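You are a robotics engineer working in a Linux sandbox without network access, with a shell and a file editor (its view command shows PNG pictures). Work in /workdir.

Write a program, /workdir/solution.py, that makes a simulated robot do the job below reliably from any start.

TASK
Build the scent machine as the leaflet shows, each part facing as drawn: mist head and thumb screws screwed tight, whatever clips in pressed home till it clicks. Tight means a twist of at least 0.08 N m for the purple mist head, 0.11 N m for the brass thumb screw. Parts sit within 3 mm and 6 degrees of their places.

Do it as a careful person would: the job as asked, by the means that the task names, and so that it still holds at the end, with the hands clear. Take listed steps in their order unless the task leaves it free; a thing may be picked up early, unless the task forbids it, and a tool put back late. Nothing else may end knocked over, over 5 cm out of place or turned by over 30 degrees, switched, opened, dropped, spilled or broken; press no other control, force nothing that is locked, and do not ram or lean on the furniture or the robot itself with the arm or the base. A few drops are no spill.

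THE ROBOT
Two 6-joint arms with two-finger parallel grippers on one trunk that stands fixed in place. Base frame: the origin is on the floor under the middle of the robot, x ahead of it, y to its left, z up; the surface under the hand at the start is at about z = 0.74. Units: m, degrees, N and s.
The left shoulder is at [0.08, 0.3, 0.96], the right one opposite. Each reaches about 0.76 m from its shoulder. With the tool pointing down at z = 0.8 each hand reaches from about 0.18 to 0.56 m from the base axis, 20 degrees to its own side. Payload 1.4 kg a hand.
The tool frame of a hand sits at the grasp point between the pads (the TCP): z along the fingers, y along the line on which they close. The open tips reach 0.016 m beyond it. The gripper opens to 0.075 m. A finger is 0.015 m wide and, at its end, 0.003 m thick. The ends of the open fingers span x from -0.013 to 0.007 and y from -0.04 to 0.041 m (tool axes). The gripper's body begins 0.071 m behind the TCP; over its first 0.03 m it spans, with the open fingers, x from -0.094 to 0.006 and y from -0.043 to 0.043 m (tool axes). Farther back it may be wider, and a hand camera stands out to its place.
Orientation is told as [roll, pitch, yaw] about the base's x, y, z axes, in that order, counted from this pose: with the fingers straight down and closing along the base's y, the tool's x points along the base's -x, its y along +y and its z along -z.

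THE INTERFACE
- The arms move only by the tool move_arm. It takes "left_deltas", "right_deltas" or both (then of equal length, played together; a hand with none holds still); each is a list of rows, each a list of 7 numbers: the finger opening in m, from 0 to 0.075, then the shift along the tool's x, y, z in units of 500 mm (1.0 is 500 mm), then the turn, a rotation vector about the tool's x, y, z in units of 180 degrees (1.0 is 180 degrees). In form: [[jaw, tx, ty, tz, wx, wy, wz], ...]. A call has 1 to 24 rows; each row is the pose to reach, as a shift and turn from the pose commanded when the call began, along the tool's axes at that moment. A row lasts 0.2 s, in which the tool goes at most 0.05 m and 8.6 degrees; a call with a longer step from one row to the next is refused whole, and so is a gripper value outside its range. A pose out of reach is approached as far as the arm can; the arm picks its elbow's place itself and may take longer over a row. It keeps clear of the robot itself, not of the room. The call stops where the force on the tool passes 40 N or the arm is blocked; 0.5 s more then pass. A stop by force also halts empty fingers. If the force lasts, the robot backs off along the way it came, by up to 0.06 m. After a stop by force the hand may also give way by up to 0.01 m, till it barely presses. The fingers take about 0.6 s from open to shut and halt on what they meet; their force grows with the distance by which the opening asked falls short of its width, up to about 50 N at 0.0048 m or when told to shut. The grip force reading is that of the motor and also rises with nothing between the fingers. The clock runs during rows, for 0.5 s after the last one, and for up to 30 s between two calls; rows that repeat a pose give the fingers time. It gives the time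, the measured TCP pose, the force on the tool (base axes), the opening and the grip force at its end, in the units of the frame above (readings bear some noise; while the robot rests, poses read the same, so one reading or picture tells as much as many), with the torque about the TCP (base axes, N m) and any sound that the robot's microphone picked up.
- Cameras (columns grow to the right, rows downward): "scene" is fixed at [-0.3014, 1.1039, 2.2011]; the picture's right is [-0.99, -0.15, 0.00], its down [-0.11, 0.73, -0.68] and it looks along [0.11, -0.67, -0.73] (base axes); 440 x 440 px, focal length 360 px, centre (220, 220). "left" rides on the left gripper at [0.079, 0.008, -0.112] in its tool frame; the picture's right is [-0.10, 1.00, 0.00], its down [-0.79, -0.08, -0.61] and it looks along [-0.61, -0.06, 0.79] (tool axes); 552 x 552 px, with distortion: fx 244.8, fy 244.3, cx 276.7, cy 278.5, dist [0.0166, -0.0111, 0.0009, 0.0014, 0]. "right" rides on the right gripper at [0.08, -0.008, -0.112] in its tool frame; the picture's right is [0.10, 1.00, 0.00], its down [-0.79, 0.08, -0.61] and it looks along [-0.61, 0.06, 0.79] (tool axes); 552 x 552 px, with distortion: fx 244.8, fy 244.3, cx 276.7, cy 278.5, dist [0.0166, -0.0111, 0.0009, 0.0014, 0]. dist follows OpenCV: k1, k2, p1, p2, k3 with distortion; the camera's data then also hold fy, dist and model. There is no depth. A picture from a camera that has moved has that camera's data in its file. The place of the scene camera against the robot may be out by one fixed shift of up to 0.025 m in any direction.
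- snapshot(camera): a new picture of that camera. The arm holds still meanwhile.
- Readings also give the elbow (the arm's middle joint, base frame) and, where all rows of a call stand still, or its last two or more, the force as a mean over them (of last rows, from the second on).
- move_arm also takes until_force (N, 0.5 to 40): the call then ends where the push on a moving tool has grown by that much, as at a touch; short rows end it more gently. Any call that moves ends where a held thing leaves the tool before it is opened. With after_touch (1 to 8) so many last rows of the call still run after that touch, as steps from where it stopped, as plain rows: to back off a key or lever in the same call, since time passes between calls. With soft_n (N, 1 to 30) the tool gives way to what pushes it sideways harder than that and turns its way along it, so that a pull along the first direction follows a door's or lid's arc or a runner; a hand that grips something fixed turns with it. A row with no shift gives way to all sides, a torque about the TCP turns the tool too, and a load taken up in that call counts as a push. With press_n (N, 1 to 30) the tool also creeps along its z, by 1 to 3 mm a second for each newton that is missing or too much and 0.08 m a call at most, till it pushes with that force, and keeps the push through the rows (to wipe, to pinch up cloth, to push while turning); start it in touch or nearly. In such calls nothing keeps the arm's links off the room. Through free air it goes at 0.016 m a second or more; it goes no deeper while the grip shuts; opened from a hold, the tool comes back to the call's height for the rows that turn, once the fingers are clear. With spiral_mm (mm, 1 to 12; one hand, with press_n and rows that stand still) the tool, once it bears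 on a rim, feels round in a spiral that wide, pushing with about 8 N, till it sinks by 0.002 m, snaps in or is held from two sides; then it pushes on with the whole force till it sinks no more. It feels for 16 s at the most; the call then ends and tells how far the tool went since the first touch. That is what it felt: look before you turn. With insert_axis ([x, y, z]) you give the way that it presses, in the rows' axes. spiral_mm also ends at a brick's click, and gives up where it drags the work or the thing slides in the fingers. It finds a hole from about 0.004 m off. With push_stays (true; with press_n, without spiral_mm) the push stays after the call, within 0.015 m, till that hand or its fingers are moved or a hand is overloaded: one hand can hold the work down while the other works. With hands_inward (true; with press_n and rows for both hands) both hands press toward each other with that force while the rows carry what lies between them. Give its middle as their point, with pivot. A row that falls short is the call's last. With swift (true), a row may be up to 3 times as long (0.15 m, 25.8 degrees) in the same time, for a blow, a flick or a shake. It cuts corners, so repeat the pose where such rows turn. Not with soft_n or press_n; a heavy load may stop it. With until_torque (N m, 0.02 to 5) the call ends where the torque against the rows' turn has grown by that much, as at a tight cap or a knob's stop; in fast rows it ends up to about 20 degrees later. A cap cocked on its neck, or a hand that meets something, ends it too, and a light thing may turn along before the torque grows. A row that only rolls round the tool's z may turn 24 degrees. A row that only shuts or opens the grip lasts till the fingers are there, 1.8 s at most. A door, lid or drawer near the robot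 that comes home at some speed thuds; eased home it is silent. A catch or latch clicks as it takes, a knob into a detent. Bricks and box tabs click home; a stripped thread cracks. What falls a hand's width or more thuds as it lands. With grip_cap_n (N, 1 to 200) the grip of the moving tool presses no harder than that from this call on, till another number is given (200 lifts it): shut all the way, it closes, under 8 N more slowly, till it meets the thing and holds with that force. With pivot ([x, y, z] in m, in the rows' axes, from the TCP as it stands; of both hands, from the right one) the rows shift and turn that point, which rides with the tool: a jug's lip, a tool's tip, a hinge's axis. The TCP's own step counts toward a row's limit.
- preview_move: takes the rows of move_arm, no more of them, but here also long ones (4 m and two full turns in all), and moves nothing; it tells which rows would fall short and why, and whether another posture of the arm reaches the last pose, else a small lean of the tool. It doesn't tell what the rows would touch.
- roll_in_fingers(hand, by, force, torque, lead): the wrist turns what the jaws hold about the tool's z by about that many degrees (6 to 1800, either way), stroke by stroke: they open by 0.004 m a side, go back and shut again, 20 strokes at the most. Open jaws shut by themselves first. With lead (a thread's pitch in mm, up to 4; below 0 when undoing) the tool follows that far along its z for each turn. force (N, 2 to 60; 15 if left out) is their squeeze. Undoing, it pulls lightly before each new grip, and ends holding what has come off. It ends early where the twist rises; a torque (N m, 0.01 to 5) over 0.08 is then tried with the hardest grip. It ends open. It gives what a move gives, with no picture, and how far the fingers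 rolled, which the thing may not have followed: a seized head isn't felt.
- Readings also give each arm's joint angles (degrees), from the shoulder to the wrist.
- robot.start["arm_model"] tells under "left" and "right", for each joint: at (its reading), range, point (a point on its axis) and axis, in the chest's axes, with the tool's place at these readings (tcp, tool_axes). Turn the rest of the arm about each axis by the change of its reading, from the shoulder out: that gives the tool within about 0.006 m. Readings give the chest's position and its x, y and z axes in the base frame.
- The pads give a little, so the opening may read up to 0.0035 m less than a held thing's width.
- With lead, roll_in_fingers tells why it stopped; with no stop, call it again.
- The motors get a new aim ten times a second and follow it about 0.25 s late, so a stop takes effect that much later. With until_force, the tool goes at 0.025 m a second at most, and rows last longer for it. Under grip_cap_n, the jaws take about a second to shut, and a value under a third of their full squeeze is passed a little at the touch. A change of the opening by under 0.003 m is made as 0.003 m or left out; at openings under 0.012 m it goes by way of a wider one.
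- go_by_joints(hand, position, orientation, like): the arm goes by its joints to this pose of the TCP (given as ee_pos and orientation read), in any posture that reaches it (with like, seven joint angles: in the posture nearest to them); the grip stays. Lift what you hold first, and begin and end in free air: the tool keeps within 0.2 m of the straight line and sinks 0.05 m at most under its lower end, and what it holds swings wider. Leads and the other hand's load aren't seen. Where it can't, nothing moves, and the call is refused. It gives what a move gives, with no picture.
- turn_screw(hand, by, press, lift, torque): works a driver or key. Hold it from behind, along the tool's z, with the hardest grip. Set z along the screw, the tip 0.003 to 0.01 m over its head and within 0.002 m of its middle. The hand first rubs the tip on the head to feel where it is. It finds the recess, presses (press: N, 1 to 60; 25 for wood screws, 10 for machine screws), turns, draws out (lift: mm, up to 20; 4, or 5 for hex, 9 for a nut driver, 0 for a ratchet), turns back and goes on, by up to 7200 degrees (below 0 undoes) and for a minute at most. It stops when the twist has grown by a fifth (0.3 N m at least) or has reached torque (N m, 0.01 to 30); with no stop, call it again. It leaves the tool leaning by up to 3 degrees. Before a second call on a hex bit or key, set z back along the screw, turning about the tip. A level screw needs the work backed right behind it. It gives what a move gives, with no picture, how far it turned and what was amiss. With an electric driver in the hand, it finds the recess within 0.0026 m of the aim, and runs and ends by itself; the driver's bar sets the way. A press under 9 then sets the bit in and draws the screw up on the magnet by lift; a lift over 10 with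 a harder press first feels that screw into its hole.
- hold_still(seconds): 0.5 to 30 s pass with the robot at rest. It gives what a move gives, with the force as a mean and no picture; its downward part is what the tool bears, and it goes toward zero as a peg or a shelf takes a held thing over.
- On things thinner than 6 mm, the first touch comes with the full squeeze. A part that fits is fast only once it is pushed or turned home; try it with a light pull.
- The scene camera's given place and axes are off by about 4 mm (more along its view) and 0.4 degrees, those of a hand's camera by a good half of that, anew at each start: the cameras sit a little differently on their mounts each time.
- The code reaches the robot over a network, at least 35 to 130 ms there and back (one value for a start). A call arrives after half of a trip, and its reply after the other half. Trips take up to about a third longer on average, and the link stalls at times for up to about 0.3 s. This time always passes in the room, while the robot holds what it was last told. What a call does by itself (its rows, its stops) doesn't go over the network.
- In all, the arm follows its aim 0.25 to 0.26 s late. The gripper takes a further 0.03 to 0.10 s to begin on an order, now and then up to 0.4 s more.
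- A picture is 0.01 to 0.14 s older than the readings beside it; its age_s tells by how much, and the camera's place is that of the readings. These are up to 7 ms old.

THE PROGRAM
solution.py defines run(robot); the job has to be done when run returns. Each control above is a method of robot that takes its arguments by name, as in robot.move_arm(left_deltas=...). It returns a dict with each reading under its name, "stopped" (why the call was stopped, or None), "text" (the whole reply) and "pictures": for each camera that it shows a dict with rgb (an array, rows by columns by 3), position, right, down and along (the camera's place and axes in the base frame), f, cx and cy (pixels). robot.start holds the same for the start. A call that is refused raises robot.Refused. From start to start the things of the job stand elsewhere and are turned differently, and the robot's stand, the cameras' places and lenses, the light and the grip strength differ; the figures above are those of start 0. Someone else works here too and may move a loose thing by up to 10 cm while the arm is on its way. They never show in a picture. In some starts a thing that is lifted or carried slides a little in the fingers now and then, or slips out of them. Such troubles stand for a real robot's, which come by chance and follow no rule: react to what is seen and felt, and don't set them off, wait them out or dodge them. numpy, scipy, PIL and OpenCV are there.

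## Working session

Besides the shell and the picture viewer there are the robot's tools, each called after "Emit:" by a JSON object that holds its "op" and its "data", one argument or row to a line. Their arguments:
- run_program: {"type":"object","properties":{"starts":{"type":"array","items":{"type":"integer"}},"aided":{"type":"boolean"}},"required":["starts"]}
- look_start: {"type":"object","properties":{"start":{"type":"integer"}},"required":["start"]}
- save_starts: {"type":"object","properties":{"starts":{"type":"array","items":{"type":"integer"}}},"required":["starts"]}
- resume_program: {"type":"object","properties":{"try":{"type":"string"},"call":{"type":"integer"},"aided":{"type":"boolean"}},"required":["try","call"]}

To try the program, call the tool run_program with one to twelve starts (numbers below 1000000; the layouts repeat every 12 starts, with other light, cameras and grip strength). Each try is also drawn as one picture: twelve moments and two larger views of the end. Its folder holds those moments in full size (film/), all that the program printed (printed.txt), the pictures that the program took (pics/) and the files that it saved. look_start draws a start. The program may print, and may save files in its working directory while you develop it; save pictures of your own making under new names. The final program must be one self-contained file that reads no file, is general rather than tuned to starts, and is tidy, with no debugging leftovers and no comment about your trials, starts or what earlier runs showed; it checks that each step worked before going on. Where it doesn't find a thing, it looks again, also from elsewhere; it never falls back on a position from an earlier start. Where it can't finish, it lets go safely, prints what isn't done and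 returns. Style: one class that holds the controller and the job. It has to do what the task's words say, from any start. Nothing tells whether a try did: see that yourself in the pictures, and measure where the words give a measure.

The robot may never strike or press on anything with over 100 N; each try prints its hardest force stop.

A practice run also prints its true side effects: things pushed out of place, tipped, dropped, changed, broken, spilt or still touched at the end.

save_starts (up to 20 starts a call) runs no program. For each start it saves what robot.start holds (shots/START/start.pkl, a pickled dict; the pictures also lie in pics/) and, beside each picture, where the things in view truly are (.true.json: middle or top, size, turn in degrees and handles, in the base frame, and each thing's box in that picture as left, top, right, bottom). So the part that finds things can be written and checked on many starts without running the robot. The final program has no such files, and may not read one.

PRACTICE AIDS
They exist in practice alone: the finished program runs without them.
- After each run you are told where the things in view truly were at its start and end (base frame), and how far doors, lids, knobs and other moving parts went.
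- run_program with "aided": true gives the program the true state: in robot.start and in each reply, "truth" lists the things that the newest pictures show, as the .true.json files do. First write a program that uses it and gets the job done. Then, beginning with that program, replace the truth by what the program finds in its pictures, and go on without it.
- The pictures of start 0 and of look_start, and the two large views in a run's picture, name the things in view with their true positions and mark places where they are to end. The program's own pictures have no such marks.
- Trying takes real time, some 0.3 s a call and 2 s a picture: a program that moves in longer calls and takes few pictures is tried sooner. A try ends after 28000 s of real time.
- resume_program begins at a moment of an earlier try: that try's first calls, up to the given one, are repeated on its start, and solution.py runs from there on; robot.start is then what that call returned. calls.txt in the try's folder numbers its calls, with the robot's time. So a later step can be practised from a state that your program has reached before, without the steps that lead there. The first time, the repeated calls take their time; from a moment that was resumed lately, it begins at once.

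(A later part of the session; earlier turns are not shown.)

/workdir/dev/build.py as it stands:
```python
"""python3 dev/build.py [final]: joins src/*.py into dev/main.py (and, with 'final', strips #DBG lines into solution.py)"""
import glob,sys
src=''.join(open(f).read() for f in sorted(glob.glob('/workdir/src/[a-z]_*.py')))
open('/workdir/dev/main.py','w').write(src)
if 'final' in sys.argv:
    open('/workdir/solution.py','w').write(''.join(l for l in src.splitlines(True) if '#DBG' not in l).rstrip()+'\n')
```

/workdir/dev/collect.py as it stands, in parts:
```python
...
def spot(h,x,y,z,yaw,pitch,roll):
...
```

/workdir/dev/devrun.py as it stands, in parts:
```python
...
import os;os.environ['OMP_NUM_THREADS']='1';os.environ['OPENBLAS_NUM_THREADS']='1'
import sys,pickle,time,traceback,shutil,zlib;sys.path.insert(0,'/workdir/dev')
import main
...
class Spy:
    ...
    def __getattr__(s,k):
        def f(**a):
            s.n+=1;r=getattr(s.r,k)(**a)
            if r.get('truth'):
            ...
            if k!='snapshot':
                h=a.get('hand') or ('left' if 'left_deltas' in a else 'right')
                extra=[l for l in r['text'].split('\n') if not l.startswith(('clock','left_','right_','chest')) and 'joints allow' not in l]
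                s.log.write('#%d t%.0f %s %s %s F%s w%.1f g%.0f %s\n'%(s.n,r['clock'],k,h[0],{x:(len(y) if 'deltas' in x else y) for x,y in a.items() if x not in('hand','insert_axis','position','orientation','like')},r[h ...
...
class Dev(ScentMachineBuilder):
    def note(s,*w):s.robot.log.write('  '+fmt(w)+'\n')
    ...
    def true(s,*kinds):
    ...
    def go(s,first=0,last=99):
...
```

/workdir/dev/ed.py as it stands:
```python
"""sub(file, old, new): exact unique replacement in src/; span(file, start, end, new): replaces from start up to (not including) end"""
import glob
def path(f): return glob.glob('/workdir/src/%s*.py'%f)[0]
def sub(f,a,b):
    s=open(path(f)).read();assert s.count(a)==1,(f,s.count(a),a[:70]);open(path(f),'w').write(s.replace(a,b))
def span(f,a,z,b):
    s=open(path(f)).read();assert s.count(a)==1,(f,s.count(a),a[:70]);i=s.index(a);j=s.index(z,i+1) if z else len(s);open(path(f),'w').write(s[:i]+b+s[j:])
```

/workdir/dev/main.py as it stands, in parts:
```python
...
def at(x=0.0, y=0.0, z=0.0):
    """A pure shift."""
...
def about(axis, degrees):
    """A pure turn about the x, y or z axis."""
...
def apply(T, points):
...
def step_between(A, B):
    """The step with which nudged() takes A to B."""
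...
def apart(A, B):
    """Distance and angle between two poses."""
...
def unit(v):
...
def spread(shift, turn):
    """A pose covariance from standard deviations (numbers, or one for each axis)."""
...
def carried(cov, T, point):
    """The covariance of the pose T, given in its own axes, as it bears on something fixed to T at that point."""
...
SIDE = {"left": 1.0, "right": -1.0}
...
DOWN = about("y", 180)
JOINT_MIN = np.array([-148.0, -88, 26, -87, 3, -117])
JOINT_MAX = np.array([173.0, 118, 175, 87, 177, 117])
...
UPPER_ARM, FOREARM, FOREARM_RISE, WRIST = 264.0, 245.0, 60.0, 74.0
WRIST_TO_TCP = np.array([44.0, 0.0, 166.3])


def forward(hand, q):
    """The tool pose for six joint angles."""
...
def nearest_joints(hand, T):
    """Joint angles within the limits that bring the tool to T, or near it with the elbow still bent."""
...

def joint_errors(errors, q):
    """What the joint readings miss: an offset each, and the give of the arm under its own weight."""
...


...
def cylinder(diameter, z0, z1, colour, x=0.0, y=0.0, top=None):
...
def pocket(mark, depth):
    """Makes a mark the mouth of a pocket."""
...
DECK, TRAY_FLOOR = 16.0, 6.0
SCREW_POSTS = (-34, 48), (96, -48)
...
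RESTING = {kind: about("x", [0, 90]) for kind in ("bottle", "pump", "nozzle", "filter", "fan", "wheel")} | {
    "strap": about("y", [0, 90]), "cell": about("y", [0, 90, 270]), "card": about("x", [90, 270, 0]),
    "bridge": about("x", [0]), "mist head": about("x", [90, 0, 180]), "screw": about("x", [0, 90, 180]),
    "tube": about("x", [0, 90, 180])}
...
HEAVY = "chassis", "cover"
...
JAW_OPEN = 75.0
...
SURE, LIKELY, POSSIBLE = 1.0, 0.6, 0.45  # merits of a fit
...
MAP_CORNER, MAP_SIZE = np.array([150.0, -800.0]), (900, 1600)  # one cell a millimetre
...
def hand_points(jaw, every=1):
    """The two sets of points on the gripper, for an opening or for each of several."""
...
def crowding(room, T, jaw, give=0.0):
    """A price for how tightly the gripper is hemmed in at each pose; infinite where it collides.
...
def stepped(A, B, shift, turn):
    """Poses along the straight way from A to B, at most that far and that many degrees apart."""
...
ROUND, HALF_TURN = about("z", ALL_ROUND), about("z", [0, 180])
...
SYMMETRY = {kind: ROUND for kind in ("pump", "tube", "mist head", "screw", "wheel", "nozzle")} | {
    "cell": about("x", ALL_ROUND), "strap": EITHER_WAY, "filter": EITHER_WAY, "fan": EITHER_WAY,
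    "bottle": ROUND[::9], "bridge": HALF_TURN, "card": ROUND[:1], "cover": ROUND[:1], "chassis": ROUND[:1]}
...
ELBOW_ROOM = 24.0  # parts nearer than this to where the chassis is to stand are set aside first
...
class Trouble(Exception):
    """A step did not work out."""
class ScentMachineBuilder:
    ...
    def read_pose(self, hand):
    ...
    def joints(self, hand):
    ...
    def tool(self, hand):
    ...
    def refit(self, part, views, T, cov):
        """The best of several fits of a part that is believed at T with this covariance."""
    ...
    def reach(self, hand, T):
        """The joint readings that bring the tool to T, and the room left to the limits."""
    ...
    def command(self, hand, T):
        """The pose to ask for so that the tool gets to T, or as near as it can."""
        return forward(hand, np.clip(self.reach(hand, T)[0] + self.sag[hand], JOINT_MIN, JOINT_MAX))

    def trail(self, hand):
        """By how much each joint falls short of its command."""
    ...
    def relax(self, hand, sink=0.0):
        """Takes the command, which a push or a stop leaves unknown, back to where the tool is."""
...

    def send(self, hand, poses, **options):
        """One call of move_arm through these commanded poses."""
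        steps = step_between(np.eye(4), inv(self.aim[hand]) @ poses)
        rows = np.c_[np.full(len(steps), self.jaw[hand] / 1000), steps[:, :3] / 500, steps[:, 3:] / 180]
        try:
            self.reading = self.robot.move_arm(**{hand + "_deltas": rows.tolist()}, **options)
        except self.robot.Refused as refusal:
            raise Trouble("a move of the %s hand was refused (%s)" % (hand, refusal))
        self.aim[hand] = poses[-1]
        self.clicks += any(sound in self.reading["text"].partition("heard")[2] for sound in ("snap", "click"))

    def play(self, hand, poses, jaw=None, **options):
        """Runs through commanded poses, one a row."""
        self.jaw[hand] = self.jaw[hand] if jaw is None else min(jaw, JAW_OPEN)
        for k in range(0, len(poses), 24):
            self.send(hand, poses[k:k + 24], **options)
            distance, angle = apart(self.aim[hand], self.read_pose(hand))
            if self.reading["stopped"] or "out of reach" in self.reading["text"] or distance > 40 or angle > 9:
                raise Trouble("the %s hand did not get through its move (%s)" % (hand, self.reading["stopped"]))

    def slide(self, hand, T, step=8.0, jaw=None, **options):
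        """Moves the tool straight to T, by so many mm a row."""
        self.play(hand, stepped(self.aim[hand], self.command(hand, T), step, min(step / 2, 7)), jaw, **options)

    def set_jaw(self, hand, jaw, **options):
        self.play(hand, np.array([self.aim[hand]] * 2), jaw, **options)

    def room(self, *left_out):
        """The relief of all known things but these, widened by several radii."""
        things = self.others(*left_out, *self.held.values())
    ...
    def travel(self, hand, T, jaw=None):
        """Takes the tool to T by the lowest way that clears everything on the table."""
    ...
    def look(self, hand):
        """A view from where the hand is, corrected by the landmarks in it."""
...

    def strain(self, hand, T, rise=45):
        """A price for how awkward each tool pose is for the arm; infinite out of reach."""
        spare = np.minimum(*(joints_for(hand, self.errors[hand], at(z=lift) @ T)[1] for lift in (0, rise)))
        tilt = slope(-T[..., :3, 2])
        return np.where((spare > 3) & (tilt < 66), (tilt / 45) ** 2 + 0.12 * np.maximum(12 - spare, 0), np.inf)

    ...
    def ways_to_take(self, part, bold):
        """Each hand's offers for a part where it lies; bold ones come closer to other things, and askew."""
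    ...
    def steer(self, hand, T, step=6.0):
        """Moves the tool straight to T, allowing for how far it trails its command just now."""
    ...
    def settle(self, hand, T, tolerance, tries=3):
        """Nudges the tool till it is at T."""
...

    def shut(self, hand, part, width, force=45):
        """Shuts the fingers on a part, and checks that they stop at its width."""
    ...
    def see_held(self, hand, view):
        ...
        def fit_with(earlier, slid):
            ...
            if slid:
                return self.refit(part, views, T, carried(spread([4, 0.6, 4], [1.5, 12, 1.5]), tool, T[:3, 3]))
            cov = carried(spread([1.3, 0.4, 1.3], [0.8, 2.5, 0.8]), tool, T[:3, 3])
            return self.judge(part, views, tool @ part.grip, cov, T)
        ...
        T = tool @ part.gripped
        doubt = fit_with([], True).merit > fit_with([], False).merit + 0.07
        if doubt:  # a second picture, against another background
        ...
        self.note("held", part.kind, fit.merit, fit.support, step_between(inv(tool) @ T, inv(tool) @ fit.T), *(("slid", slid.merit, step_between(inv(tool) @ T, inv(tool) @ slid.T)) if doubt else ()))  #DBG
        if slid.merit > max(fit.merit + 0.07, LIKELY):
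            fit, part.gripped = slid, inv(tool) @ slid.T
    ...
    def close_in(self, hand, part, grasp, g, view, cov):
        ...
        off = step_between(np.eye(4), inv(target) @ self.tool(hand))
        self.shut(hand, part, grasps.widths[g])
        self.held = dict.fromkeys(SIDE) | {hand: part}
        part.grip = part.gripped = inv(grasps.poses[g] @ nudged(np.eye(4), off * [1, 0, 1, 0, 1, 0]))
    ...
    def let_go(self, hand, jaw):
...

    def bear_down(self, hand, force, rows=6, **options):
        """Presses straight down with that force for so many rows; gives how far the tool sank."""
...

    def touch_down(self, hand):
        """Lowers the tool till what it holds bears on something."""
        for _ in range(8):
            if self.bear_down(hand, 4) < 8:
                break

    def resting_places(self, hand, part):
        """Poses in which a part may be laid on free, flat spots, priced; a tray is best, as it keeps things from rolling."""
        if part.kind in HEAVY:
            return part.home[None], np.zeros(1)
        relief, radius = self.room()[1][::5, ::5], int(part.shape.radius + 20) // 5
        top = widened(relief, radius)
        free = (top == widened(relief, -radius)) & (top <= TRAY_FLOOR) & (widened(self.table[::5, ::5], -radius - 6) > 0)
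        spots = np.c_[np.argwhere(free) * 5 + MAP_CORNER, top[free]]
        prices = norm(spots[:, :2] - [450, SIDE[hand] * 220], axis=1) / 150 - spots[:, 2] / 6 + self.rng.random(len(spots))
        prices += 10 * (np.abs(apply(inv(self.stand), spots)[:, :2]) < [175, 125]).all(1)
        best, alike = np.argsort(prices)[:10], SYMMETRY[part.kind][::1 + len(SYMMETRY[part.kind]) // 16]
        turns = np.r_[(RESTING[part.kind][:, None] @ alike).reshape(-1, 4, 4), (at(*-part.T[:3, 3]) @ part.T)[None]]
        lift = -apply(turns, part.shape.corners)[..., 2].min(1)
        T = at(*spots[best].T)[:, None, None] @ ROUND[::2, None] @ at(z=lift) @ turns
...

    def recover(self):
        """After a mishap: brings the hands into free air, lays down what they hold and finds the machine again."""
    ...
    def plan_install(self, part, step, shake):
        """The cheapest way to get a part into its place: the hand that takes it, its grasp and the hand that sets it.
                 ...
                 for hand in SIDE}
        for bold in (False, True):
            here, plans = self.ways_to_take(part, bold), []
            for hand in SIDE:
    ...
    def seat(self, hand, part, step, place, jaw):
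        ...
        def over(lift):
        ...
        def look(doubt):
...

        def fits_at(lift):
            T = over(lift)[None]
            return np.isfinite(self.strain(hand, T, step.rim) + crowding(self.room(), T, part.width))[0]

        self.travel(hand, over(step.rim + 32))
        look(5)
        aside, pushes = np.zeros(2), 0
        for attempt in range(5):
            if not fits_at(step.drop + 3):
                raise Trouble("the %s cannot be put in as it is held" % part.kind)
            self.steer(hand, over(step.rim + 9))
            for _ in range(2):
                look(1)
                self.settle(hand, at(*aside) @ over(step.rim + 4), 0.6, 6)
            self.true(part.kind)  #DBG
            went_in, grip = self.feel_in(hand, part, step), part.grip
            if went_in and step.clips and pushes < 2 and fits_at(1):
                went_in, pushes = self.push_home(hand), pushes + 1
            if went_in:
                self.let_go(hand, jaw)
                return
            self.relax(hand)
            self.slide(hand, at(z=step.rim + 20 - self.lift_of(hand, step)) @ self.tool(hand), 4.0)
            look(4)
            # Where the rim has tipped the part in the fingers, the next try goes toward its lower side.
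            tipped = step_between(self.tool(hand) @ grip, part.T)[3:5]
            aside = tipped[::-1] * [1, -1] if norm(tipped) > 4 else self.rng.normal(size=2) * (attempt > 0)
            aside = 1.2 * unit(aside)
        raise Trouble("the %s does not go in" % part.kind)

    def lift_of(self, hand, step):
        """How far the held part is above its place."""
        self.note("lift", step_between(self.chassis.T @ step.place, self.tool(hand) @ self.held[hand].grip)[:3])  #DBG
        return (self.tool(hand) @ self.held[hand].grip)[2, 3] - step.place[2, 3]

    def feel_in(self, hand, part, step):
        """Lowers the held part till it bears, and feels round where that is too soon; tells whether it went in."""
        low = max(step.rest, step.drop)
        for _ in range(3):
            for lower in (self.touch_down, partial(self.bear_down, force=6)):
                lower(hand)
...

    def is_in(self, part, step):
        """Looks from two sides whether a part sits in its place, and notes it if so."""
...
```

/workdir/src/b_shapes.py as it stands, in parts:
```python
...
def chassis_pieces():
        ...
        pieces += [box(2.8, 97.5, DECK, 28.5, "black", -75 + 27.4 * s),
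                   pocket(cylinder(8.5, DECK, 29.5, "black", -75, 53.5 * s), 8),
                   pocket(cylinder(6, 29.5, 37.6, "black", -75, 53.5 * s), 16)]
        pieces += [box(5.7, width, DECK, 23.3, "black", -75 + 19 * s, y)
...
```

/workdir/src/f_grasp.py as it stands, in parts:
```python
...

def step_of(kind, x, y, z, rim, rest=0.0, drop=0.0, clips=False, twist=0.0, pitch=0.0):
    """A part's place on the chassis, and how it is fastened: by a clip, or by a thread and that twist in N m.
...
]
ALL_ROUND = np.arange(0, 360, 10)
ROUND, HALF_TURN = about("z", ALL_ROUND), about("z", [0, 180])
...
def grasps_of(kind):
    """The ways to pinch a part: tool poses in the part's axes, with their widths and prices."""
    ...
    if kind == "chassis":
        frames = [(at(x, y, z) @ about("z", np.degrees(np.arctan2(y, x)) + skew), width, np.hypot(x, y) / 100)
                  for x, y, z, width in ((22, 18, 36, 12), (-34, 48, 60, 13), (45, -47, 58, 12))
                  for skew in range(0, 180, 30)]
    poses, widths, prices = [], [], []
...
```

```bash
cd /workdir; cp -r src dev/src_041; cat > /tmp/e1.py <<'EOF'
import sys;sys.path.insert(0,'/workdir/dev')
from ed import *
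sub('a','''WRIST_TO_TCP = np.array([44.0, 0.0, 166.3])
''','''WRIST_TO_TCP = np.array([44.0, 0.0, 166.3])
JOINT_STIFFNESS = np.array([80.0, 80, 80, 11, 11, 11])  # N m for each radian
''')
sub('a','''def joint_errors(errors, q):''','''def joint_give(hand, q, point):
    """How far the soft joints give for each newton with which a point, given in the tool's axes, bears down."""
    z = apply(forward(hand, q + 0.01 * np.eye(7, 6)), point[None])[:, 0, 2]
    levers = np.degrees((z[6] - z[:6]) / 0.01) / 1000
    return np.degrees(levers / JOINT_STIFFNESS)


def joint_errors(errors, q):''')
span('o','    def send(self','    def slide(self','''    def send(self, hand, poses, **options):
        """One call of move_arm through these commanded poses, or as near them as the arm gets."""
        poses = forward(hand, nearest_joints(hand, poses))
        steps = step_between(np.eye(4), inv(self.aim[hand]) @ poses)
        rows = np.c_[np.full(len(steps), self.jaw[hand] / 1000), steps[:, :3] / 500, steps[:, 3:] / 180]
        try:
            self.reading = self.robot.move_arm(**{hand + "_deltas": rows.tolist()}, **options)
        except self.robot.Refused as refusal:
            raise Trouble("a move of the %s hand was refused (%s)" % (hand, refusal))
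        self.aim[hand] = poses[-1]
        self.clicks += any(sound in self.reading["text"].partition("heard")[2] for sound in ("snap", "click"))

    def play(self, hand, poses, jaw=None, slack=1.0, **options):
        """Runs through commanded poses, one a row; slack tells how much more than usual the tool may trail them."""
        self.jaw[hand] = self.jaw[hand] if jaw is None else min(jaw, JAW_OPEN)
        for k in range(0, len(poses), 24):
            self.send(hand, poses[k:k + 24], **options)
            behind = np.max(apart(self.aim[hand], self.read_pose(hand)) / np.array([45, 10]))
            if self.reading["stopped"] or "out of reach" in self.reading["text"] or behind > slack:
                self.note("behind", apart(self.aim[hand], self.read_pose(hand)), self.joints(hand), self.trail(hand))  #DBG
                raise Trouble("the %s hand did not get through its move (%s)" % (hand, self.reading["stopped"]))

    def lean(self, hand, poses, forces, point):
        """Takes the tool through these poses while a point, given in its axes, bears down with these forces."""
        give = np.outer(forces, joint_give(hand, self.joints(hand), point))
        poses = forward(hand, self.reach(hand, poses)[0] + self.sag[hand] + give)
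        self.play(hand, np.r_[stepped(self.aim[hand], poses[0], 10, 3), poses[1:]], slack=1 + np.max(forces) / 5)

''')
sub('o','''        return forward(hand, np.clip(self.reach(hand, T)[0] + self.sag[hand], JOINT_MIN, JOINT_MAX))

    def trail''','''        return forward(hand, np.clip(self.reach(hand, T)[0] + self.sag[hand], JOINT_MIN, JOINT_MAX))

    def trail''')
# handling
sub('q','''    def strain(self, hand, T, rise=45):
        """A price for how awkward each tool pose is for the arm; infinite out of reach."""''','''    def strain(self, hand, T, rise=45, least=3.0):
        """A price for how awkward each tool pose is for the arm; infinite with less room than that to its limits."""''')
sub('q','(spare > 3) & (tilt < 66)','(spare > least) & (tilt < 72 - 2 * least)')
sub('q','''        self.shut(hand, part, grasps.widths[g])
''','''        self.shut(hand, part, grasps.widths[g], 200 if part.kind in HEAVY else 45)
''')
sub('q','def shut(self, hand, part, width, force=45):','def shut(self, hand, part, width, force):')
sub('q','''                return self.refit(part, views, T, carried(spread([4, 0.6, 4], [1.5, 12, 1.5]), tool, T[:3, 3]))
''','''                cov = carried(spread([4, 0.6, 4], [1.5, 12, 1.5]), tool, T[:3, 3])
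                depth = np.r_[unit(T[:3, 3] - view.T[:3, 3]), 0, 0, 0] / (part.shape.radius / 14)
                return self.refit(part, views, T, inv(inv(cov) + np.outer(depth, depth)))
''')
sub('q','fit_with([], False).merit + 0.07','fit_with([], False).merit + 0.12')
sub('q','max(fit.merit + 0.07, LIKELY)','max(fit.merit + 0.14, LIKELY)')
span('q','    def bear_down(self','    def resting_places','''    def touch_down(self, hand):
        """Lowers the tool straight, till it or what it holds bears lightly on something."""
        goal, heights = self.tool(hand), [np.inf, np.inf]
        if self.held[hand]:
            self.held[hand].views = []
        while len(heights) < 40:
            heights.append(self.tool(hand)[2, 3])
            if heights[-3] - heights[-1] < 4.5:
                return
            goal[2, 3] = heights[-1] - 6
            self.steer(hand, goal, 3.5)

    def bear_down(self, hand, start, force, point):
        """Presses straight down with a point of the tool, which is kept over its pose at the start."""
        T = at(z=(self.tool(hand) - start)[2, 3]) @ start
        self.lean(hand, np.array([T] * 6), force - np.array([6, 4, 2, 0, 0, 0]), point)
        self.note("bear", force, step_between(start, self.tool(hand)))  #DBG

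''')
# job
span('r','        def fits_at(lift):','    def is_in(self','''        def fits_at(lift):
            T = over(lift)[None]
            return np.isfinite(self.strain(hand, T, step.rim, 0) + crowding(self.room(), T, part.width, 2))[0]

        self.travel(hand, over(step.rim + 32))
        look(5)
        aside, pushes = np.zeros(2), 0
        for attempt in range(5):
            if not fits_at(step.drop + 3):
                raise Trouble("the %s cannot be put in as it is held" % part.kind)
            self.steer(hand, over(step.rim + 10))
            for _ in range(2):
                look(1)
                self.settle(hand, at(*aside) @ over(step.rim + 5), 0.6, 5)
            self.true(part.kind)  #DBG
            grip = part.grip
            went_in = self.edge_in(hand, part, step, place) if step.tip else self.feel_in(hand, part, step)
            if went_in and step.clips and pushes < 2 and fits_at(1):
                went_in, pushes = self.push_home(hand, part.grip[:3, 3]), pushes + 1
            if went_in:
                self.let_go(hand, jaw)
                return
            self.relax(hand)
            self.slide(hand, at(z=step.rim + 20 - self.lift_of(hand, step)) @ self.tool(hand), 4.0)
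            look(4)
            # Where the rim has tipped the part in the fingers, the next try goes toward its lower side.
            tipped = step_between(self.tool(hand) @ grip, part.T)[3:5]
            aside = tipped[::-1] * [1, -1] if norm(tipped) > 4 else self.rng.normal(size=2) * (attempt > 0)
            aside = 1.2 * unit(aside)
        raise Trouble("the %s does not go in" % part.kind)

    def lift_of(self, hand, step):
        """How far the held part is above its place."""
        self.note("lift", step_between(self.chassis.T @ step.place, self.tool(hand) @ self.held[hand].grip)[:3])  #DBG
        return (self.tool(hand) @ self.held[hand].grip)[2, 3] - step.place[2, 3]

    def feel_in(self, hand, part, step):
        """Lowers the held part onto its peg or into its hole, feeling round if need be; tells whether it went in."""
        low = max(step.rest, step.drop)
        for _ in range(3):
            self.touch_down(hand)
            self.bear_down(hand, self.tool(hand), 7, part.grip[:3, 3])
            if self.clicks or self.lift_of(hand, step) < step.rest + 0.2 * min(step.rim - step.rest, 13):
                return True
            down = -self.tool(hand)[2, :3]
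            self.send(hand, np.array([self.aim[hand]] * 6), press_n=7, spiral_mm=6, insert_axis=down.tolist())
            sank, lift = self.reading["stopped"], self.lift_of(hand, step)
            self.relax(hand)
            if not sank or lift < low + 5:
                return lift < low + (5 if sank else 0.3 * min(step.rim - low, 13))
        return False

    def edge_in(self, hand, part, step, place):
        """Lowers the held part into its pocket, one end first where it meets the rim; tells whether it went in."""
        low = max(step.rest, step.drop)
        self.touch_down(hand)
        lift = self.lift_of(hand, step)
        if self.clicks or lift < low + 0.25 * min(step.rim - low, 13):
            return True
        if part is not self.cover:
            # The camera judges distance worst, so the rim's height corrects the grip along the line of sight.
            sight = unit(self.mount[hand][:3, 3] - part.grip[:3, 3])
            shift = at(*0.8 * sight * np.clip(step.rim - lift, -5, 5) / max(self.tool(hand)[2, :3] @ sight, 0.7))
            part.grip, part.gripped = shift @ part.grip, shift @ part.gripped
        for _ in range(3):
            before = self.lift_of(hand, step)
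            self.dip_and_slide(hand, part, place, step.tip)
            self.touch_down(hand)
            lift = self.lift_of(hand, step)
            if self.clicks or lift < low + 4.5 or lift > before - 5:
                break
        return self.clicks or lift < low + 4.5

    def dip_and_slide(self, hand, part, place, tip):
        """Tips the held part, sweeps its low end sideways till that dips in, slides it up to the end and levels it."""
        def end_at(side):
            corners = apply(place, part.shape.corners)
            return at(side * (side * corners[:, 0]).max(), place[1, 3], corners[:, 2].min())

        def poses(side, along, across, swivel, tip, lift=0.0):
            end, middle = end_at(side), at(*place[:3, 3])
            lift += (self.tool(hand) @ part.grip @ inv(place) @ end - end)[2, 3]
            return (self.chassis.T @ at(inward * side * along, across, lift) @ end @ about("y", side * tip) @ inv(end)
                    @ middle @ about("z", swivel) @ inv(middle) @ place @ inv(part.grip))

        def price(side):
            T = poses(side, np.array([-short, 2]), 0, 0, tip)
            hemmed_in = np.minimum(crowding(self.room(), T, part.width), 4)
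            return (self.strain(hand, T, 10, 0) + hemmed_in).max() + 1.5 * self.rng.random()

        def wave(count, rows):
            return np.sin(2 * np.pi * count * np.arange(1, rows + 1) / rows)

        inward, short = (-1, 6) if part is self.cover else (1, 4.5)
        side = min((-1, 1), key=price)
        point = (part.grip @ inv(place) @ end_at(side))[:3, 3]
        start = poses(side, -short, 0, 0, tip, 5)
        self.slide(hand, at(z=5) @ self.tool(hand), 4.0)
        self.steer(hand, start, 3.0)
        self.settle(hand, start, 1.0, 2)
        self.touch_down(hand)
        self.note("dip", side, step_between(self.chassis.T @ place, self.tool(hand) @ part.grip))  #DBG
        for along, across, swivel, tips in (
                (-short, wave(1.5, 47) * np.linspace(short + 6, short, 47), 0, tip),
                (np.linspace(-short, 9, 23), 3 * wave(3, 23), 1.5 * wave(2, 23), tip),
                (np.linspace(9, 3, 16), 2 * wave(1, 16), wave(2, 16), np.linspace(tip, 0, 16))):
            self.lean(hand, poses(side, along, across, swivel, tips), 4, point)
            self.note("slid", step_between(self.chassis.T @ place, self.tool(hand) @ part.grip))  #DBG
        self.relax(hand)

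    def push_home(self, hand, point):
        """Pushes down ever harder till there is a click, unless the tool slides off; tells whether it clicked."""
        start = self.tool(hand)
        for force in (13, 19, 25, 31):
            if self.clicks or apart(start, self.tool(hand))[0] > 14:
                break
            self.bear_down(hand, start, force, point)
        return self.clicks > 0

''')
sub('r','''            self.push_home(hand)
''','''            self.push_home(hand, np.array([0, 0, 16.0]))
''')
sub('r','''        for bold in (False, True):
''','''        for offer in there.values():
            offer.cost[grasps.widths < 3] = np.inf  # the camera would see the part edge-on
        for bold in (False, True):
''')
span('f','def step_of(','ALL_ROUND =','''def step_of(kind, x, y, z, rim, rest=0.0, drop=0.0, tip=0.0, clips=False, twist=0.0, pitch=0.0):
    """A part's place on the chassis, and how it is fastened: by a clip, or by a thread and that twist in N m.

    rim, rest and drop are heights above that place: where the part first meets its seat, where
    it lies till it is fastened, and from where it may be let go. A part that has a snug pocket
    is tipped by that angle to find it.
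    """
    return SimpleNamespace(kind=kind, place=at(x, y, z), rim=rim, rest=rest, drop=drop, tip=tip, clips=clips,
                           twist=twist, pitch=pitch)


STEPS = [step_of("cell", -74.9, y, 23.2, 12.5, 6, 4, tip=5, clips=True) for y in (-38.25, 38.25, -12.75, 12.75)] + [
    step_of("card", 66, -20, 27, 8.5, 4.5, 3, tip=6, clips=True),
    step_of("strap", -75, 0, 35.5, 7, 1.5, clips=True),
    step_of("filter", -8, -46, 24, 12, drop=3, tip=6),
    step_of("fan", -8, -22, 24, 12, drop=3, tip=6),
    step_of("bottle", 68, 25, 27, 12, tip=7),
    step_of("pump", -12, 18, 29, 12, tip=8),
    step_of("tube", 68, 25, 35, 38.5, drop=12),
    step_of("bridge", 5, 18, 54, 7, 1, clips=True),
    step_of("mist head", 68, 25, 64, 18.5, 6, 6, twist=0.08, pitch=3),
    step_of("cover", 0, 0, 3, 86, tip=3),
    *(step_of("screw", x, y, 79, 13, 4, 7, twist=0.11, pitch=0.8) for x, y in SCREW_POSTS),
    step_of("wheel", 45, -47, 87, 8, 2.5, 2, clips=True),
    step_of("nozzle", 68, 25, 89, 8.5, 5.5, 1, clips=True),
]
''')
sub('f','''        frames = [(at(x, y, z) @ about("z", np.degrees(np.arctan2(y, x)) + skew), width, np.hypot(x, y) / 100)
''','''        # Off its middle, the chassis swings in the fingers unless they close toward that middle.
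        frames = [(at(x, y, z) @ about("z", np.degrees(np.arctan2(y, x)) + skew), width,
                   np.hypot(x, y) / 100 * (2 + abs(skew - 90) / 7))
''')
sub('f','for skew in range(0, 180, 30)]','for skew in range(0, 180, 15)]')
sub('b','''                   pocket(cylinder(8.5, DECK, 29.5, "black", -75, 53.5 * s), 8),
                   pocket(cylinder(6, 29.5, 37.6, "black", -75, 53.5 * s), 16)]''','''                   cylinder(8.5, DECK, 29.5, "black", -75, 53.5 * s), cylinder(6, 29.5, 37.6, "black", -75, 53.5 * s)]''')
s=open('/workdir/dev/devrun.py').read()
s=s.replace("and 'joints allow' not in l]","and ('joints allow' not in l or 'reach' in l)]")
open('/workdir/dev/devrun.py','w').write(s)
EOF
python3 /tmp/e1.py && python3 dev/build.py; cat dev/t_plan.py; grep -n "bear_down\|touch_down" src/*.py
```

```text
"""offline: plans the whole job on the found poses of each layout"""
from t_find import *
def found(n,again=False):
    b=stock(n);f=f'found{n}.pkl'
    if again or not os.path.exists(f):
        b.search(b.parts,b.views,[]);print(n,report(b));pickle.dump([p.T for p in b.parts],open(f,'wb'))
    for p,T in zip(b.parts,pickle.load(open(f,'rb'))):p.T=T
    b.chassis.place=np.eye(4);b.stand=np.eye(4);b.held=dict.fromkeys(SIDE);b.drift={h:np.eye(4) for h in SIDE};b.rng=np.random.default_rng(0);b.cover.tries=0
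    return b
def plan_all(b):
    o=[];t=time.time();pl=b.plan_stand()
    if pl:
        aside=[p for p in b.others(*b.large.values()) if beside_chassis(pl.stand,p)<ELBOW_ROOM]
        o.append('stand %.0f %s aside %s'%(pl.cost,step_between(np.eye(4),pl.stand)[[0,1,5]].round(),[p.kind for p in aside]));b.stand=pl.stand
        for p in aside:
            P,c=b.resting_places('left' if p.T[1,3]>0 else 'right',p);p.T=P[c.argmin()]
        b.move_machine(pl.stand)
    for step in STEPS:
        L=[p for p in(*b.parts,b.cover) if p.kind==step.kind and p.place is None and p.T is not None]
        if not L:o.append(step.kind+' MISSING');continue
        p=max(L,key=lambda p:p.T[2,3]);pl=b.plan_install(p,step,0)
        o.append('%s %.1f%s'%(step.kind[:4],pl.cost,'' if pl.placer==pl.hand else 'H' if pl.placer else 'DOWN'))
        p.place=step.place;p.T=b.chassis.T@step.place
    return ' '.join(o)+' (%.0fs)'%(time.time()-t)
if __name__=='__main__':
    for n in sys.argv[1:]:
        if n!='again':print(n,plan_all(found(n,'again' in sys.argv)),flush=True)
src/q_handle.py:218:    def touch_down(self, hand):
src/q_handle.py:230:    def bear_down(self, hand, start, force, point):
src/q_handle.py:263:        self.touch_down(hand)
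src/q_handle.py:356:            self.touch_down(hand)
src/r_job.py:102:            self.touch_down(hand)
src/r_job.py:103:            self.bear_down(hand, self.tool(hand), 7, part.grip[:3, 3])
src/r_job.py:117:        self.touch_down(hand)
src/r_job.py:129:            self.touch_down(hand)
src/r_job.py:162:        self.touch_down(hand)
src/r_job.py:178:            self.bear_down(hand, start, force, point)
src/r_job.py:235:        self.touch_down(hand)
```

```bash
cd /workdir; cat > /tmp/e2.py <<'EOF'
import sys;sys.path.insert(0,'/workdir/dev')
from ed import *
span('q','    def resting_places','    def recover(self)','''    def free_spots(self, hand, part):
        """Flat spots with room for a part, priced; a tray is best, as it keeps things from rolling."""
        relief, inland = self.room(part)[1][::4, ::4], 4 * distance_transform_edt(self.table[::4, ::4])
        room = 4 * np.maximum(*(distance_transform_edt(relief == level) for level in (0, TRAY_FLOOR))) - part.shape.radius
        free = (room > 3) & (inland > part.shape.radius + 35)
        spots = np.c_[np.argwhere(free) * 4 + MAP_CORNER, relief[free]]
        prices = (norm(spots[:, :2] - [440, SIDE[hand] * 230], axis=1) / 120 - spots[:, 2] / 8
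                  + np.maximum(30 - room[free], 0) / 8 + 0.5 * self.rng.random(len(spots)))
        prices += np.interp((np.abs(apply(inv(self.stand), spots)[:, :2]) - [115, 67.5]).max(1) - part.shape.radius,
                            (ELBOW_ROOM, ELBOW_ROOM + 1, 70), (10, 1.5, 0))
        chosen = []
        while len(chosen) < 12 and np.isfinite(prices).any():
            chosen.append(np.r_[spots[prices.argmin()], prices.min()])
            prices[norm(spots - chosen[-1][:3], axis=1) < 35] = np.inf
        return np.reshape(chosen, (-1, 4))

    def resting_places(self, hand, part):
        """Tool poses in which the held part lies on a free spot, priced."""
        if part.kind in HEAVY:
            return (part.home @ inv(part.grip))[None], np.zeros(1)
        spots, alike = self.free_spots(hand, part), SYMMETRY[part.kind][::1 + len(SYMMETRY[part.kind]) // 20]
        turns = np.r_[(RESTING[part.kind][:, None] @ alike).reshape(-1, 4, 4), (DOWN @ part.grip)[None]]
        lift = -apply(turns, part.shape.corners)[..., 2].min(1)
        T = at(z=lift) @ turns @ inv(part.grip)
        prices = np.r_[np.arange(len(turns) - 1) // len(alike), 6] + np.ptp(apply(turns, part.shape.corners)[..., 2], 1) / 24
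        dip = np.maximum(-apply(T, np.concatenate(hand_points(part.width + 10)))[..., 2].min(1), 0)
        T = at(*spots[:, :3].T)[:, None, None] @ ROUND[::2, None] @ at(z=dip) @ T
        return T.reshape(-1, 4, 4), np.broadcast_to(spots[:, 3, None, None] + prices + dip, T.shape[:3]).ravel()

    def put_down(self, hand):
        """Lays what a hand holds on a free spot."""
        part = self.held[hand]
        T, prices = self.resting_places(hand, part)
        cost = prices + self.strain(hand, T)
        best = np.argsort(cost)[:600]
        cost = cost[best] + crowding(self.room(), at(z=2) @ T[best], min(part.width + 10, JAW_OPEN))
        self.note("put down", cost.min(), (T[best[cost.argmin()]] @ part.grip)[:3, 3])  #DBG
        if np.isfinite(cost).any():
            self.travel(hand, at(z=16) @ T[best[cost.argmin()]])
        self.touch_down(hand)
        self.let_go(hand, part.width + 10)

''')
s=open('/workdir/dev/t_plan.py').read()
s=s.replace("""            P,c=b.resting_places('left' if p.T[1,3]>0 else 'right',p);p.T=P[c.argmin()]""","""            p.T=down(b,p,o)""")
s=s.replace("def plan_all(b):","""def down(b,p,o,h=None,g=None):
    if h is None:
        here=b.ways_to_take(p,True);pr=grasps_of(p.kind).prices;h=min(SIDE,key=lambda h:(pr+here[h].cost).min());g=(pr+here[h].cost).argmin()
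    p.grip=inv(grasps_of(p.kind).poses[g]);p.width=grasps_of(p.kind).widths[g];p.home=p.T;b.held[h]=p
    T,c=b.resting_places(h,p);c=c+b.strain(h,T);k=np.argsort(c)[:600];c=c[k]+crowding(b.room(),at(z=2)@T[k],min(p.width+10,75));b.held[h]=None
    P=T[k[c.argmin()]]@p.grip
    if not np.isfinite(c.min()) or c.min()>7:o.append('[down %s %.1f %s]'%(p.kind,c.min(),P[:3,3].round()))
    return P
def plan_all(b):""")
s=s.replace("        p.place=step.place;p.T=","""        if np.isfinite(pl.cost):
            P=down(b,p,o,pl.hand,pl.g)
            if not pl.placer:p.T=P;pl=b.plan_install(p,step,0);o.append('-> %.1f%s'%(pl.cost,'' if pl.placer==pl.hand else 'H' if pl.placer else 'DOWN'))
        p.place=step.place;p.T=""")
open('/workdir/dev/t_plan.py','w').write(s)
EOF
python3 /tmp/e2.py && python3 dev/build.py; cd dev; cat t_find.py; ls found*; (python3 t_plan.py 36 38 39 40 41 49 > /tmp/a.txt 2>&1 & python3 t_plan.py 42 43 44 45 46 47 > /tmp/b.txt 2>&1; wait); cat /tmp/a.txt /tmp/b.txt
```

```text
from devrun import *
from off import crop,show
from truth import union
import glob
def stock(n):
    f=sorted(glob.glob(f'/workdir/runs/*_start{n}/ck_stock.pkl'))[-1]
    _,d=pickle.loads(zlib.decompress(open(f,'rb').read()))
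    if 'things' in d:
        d['large']={k:d['things'][k] for k in("chassis","cover","fittings tray","parts tray","leaflet")};d['chassis'],d['cover']=d['large']['chassis'],d['large']['cover'];d['marks']=[]
        for v in d['views']:v.screens=()
    b=Dev.__new__(Dev);vars(b).update(d);b.last_room=(None,None);b.note=b.picture=lambda *w:None
    for t in b.large.values():t.shape=SHAPES[t.kind];vars(t).setdefault('place',None)
    b.parts=[thing_of(s.kind) for s in STEPS if s.kind!='cover']
    U=[x['truth'] for x in pickle.load(open(f'/workdir/runs/011_start{24+int(n)%12}/shots.pkl','rb'))]
    b.truth=union(U+[list((d.get('truth') or {}).values())])
    K=[k for k in('chassis','cover','fittings tray') if any(t[0]==k for t in b.truth)]
    A=np.array([[p for n,p,y,_ in b.truth if n==k][0][:2] for k in K]);B=np.array([b.large[k].T[:2,3] for k in K])
    A0,B0=A.mean(0),B.mean(0);a,c=A-A0,B-B0;R=about('z',np.degrees(np.arctan2((a[:,0]*c[:,1]-a[:,1]*c[:,0]).sum(),(a*c).sum())))[:2,:2]
    b.truth=[(k,np.r_[R@(p[:2]-A0)+B0,p[2]],y,t) for k,p,y,t in b.truth]
    return b
def report(b):
    out=[]
    for p in b.parts:
        c=[(norm(x-(p.T[:3,3] if p.T is not None else 0)),t,x) for k,x,y,t in b.truth if k==p.kind]
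        if p.T is None:out.append('%s MISSING %s'%(p.kind,c[0][2].round() if c else ''));continue
        e,t,x=min(c,key=lambda a:a[0]) if c else (-1,0,0)
        mt=slope(p.T[:3,2]);bad=e>9 or e<0 or p.merit<.85 or (p.kind!='cell' and min(abs(mt-t),abs(abs(mt-t)-90)if p.kind in('bridge','fan') else 99,abs(mt+t-180)if p.kind in('wheel','filter','fan','strap','bridge') else 99)>8)
        if bad:out.append('%s e%.0f tilt %.0f/%.0f sup %.2f like %.2f'%(p.kind,e,mt,t,p.fit.support,p.fit.likeness))
    return '; '.join(out)
if __name__=='__main__':
  for n in sys.argv[1:]:
    b=stock(n)
    if len(sys.argv)==2:b.note=lambda *w:print(fmt(w))
    t=time.time();b.search(b.parts,b.views,[])
    print(n,len(b.views),'%.1fs'%(time.time()-t),report(b),flush=True)
    pickle.dump([p.T for p in b.parts],open(f'found{n}.pkl','wb'))
found36.pkl
found37.pkl
found38.pkl
found39.pkl
found40.pkl
found41.pkl
found42.pkl
found43.pkl
found44.pkl
found45.pkl
found46.pkl
found47.pkl
36 stand 15 [ 390. -100.  -90.] aside [] cell 6.3 cell 8.2 cell 2.2 cell 4.4 card 12.9DOWN -> 12.9DOWN stra 4.9 filt 0.0 fan 0.7 bott 1.2 pump 2.5 tube 3.8 brid 0.7 mist 3.7 cove 2.5 scre 3.9 scre 0.4 whee 1.1 nozz 4.5 (37s)
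38 stand 77 [450.  30. -90.] aside [] cell 6.3 cell 7.5 cell 4.5 cell 10.3 card 5.9H [down card 11.1 [ 442. -472.    9.]] stra 3.6 filt 0.3 fan 1.4 bott 1.2 pump 1.7 tube 8.5 brid 4.6H mist 10.7H cove 2.5 scre 5.7H scre 0.4 whee 1.6 nozz 2.0 (27s)
39 stand 16 [ 400. -100.  -90.] aside [] cell 6.3 cell 9.8 cell 5.3 cell 6.3H card 13.4DOWN -> 13.3DOWN stra 3.6 filt 0.0 fan 10.7H bott 0.8 pump 3.1 tube 0.3 brid 3.0 mist 3.8 cove 2.2 scre 0.4 scre 0.4 whee 1.2 nozz 0.4 (23s)
40 stand 30 [420. -90. -90.] aside [] cell 6.3 cell 6.9 cell 1.4 cell 6.9 card 13.4DOWN [down card 8.8 [ 588. -170.    9.]] -> 12.9DOWN stra 4.1 filt 0.0 [down filter inf [ 606. -308.   26.]] fan MISSING bott 0.1 pump 3.1 tube 0.3 brid 5.9 mist 4.4 cove 2.6 scre 1.0 scre 10.3H whee 1.2 nozz 5.5 (21s)
41 stand 56 [430. -70. -90.] aside ['cell'] cell 8.1 cell 8.6 cell 6.8H cell 3.0 card 14.8DOWN -> 12.9DOWN stra 4.1 filt 0.0 fan 1.4 bott 1.2 pump 4.2 tube 1.1 brid 0.7 mist 4.1 cove 2.5 scre 4.7 scre 3.2 whee 1.2 nozz 1.1 (29s)
49 nozzle e242 tilt 1/0 sup 0.69 like 0.21
49 stand 60 [440. -70. -90.] aside ['cell'] cell 13.7H cell 6.9 cell 1.4 cell 5.4 card 14.1DOWN -> 14.4DOWN stra 6.3 filt 0.0 fan 0.6 bott 0.1 pump 0.6 tube 2.7 brid 1.4 mist 4.9 cove 2.5 scre 1.0 scre 3.9 whee 1.2 nozz 5.2 (26s)
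42 stand 51 [440. 110. -90.] aside ['strap'] cell 7.9 cell 6.3 cell 3.7 cell 3.1 card 7.5H stra 2.0 filt 0.8 fan 2.1 bott 2.0 pump 2.5 tube 1.1 brid 8.8 mist 4.6H cove 2.5 scre 5.3 scre 0.4 whee 1.2 nozz 2.7 (38s)
43 stand 61 [440.  20. -90.] aside ['cell'] cell 8.1 cell 9.8 cell 4.3 cell 3.0 card 8.7H stra 4.9 filt 3.8H [down filter 9.9 [ 445. -149.   20.]] fan 2.8 bott 2.0 pump 3.1 tube 0.3 brid 1.8 mist 4.0 cove 2.5 scre 2.4 scre 4.2 whee 0.4 nozz 2.0 (26s)
44 stand 38 [430.  90. -90.] aside [] cell 6.3 cell 7.6 cell 1.9 cell 6.9 card 7.2H stra 4.1 [down strap inf [626. 136.   5.]] filt 0.5 fan 1.4 bott 1.2 pump 2.0 tube 0.6 brid 5.9 mist 5.2H cove 2.5 scre 3.9 scre 2.1 whee 0.9 nozz 0.4 (22s)
45 stand 40 [430. -80. -90.] aside [] cell 6.3 cell 8.1 cell 4.3 cell 6.1 card 18.7DOWN -> 13.3DOWN stra 5.0 filt 0.0 fan 3.0 bott 0.1 pump 3.1 tube 0.3 brid 1.5 mist 7.1H cove 2.5 scre 0.6 scre 0.4 whee 2.0 nozz 8.5 (25s)
46 stand 20 [400. -90. -90.] aside [] cell 10.1 cell 10.4 cell 4.1 cell 4.1 card 12.3H stra 4.1 filt 0.0 fan 0.6 bott 0.1 pump 0.6 tube 1.9 brid 2.0 mist 5.9H cove 2.5 scre 3.1 scre 0.4 whee 1.7 nozz 5.8 (24s)
47 stand 38 [430.  40. -90.] aside [] cell 6.3 cell 6.7 cell 6.1 cell 6.7 card 14.0DOWN -> 10.2H stra 4.1 [down strap inf [630. 160.   5.]] filt 0.1 fan 6.9H bott 1.9 pump 1.8 tube 0.3 brid 2.0 mist 4.5 cove 2.5 scre 2.7 scre 0.4 whee 0.4 nozz 0.7 (27s)
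```

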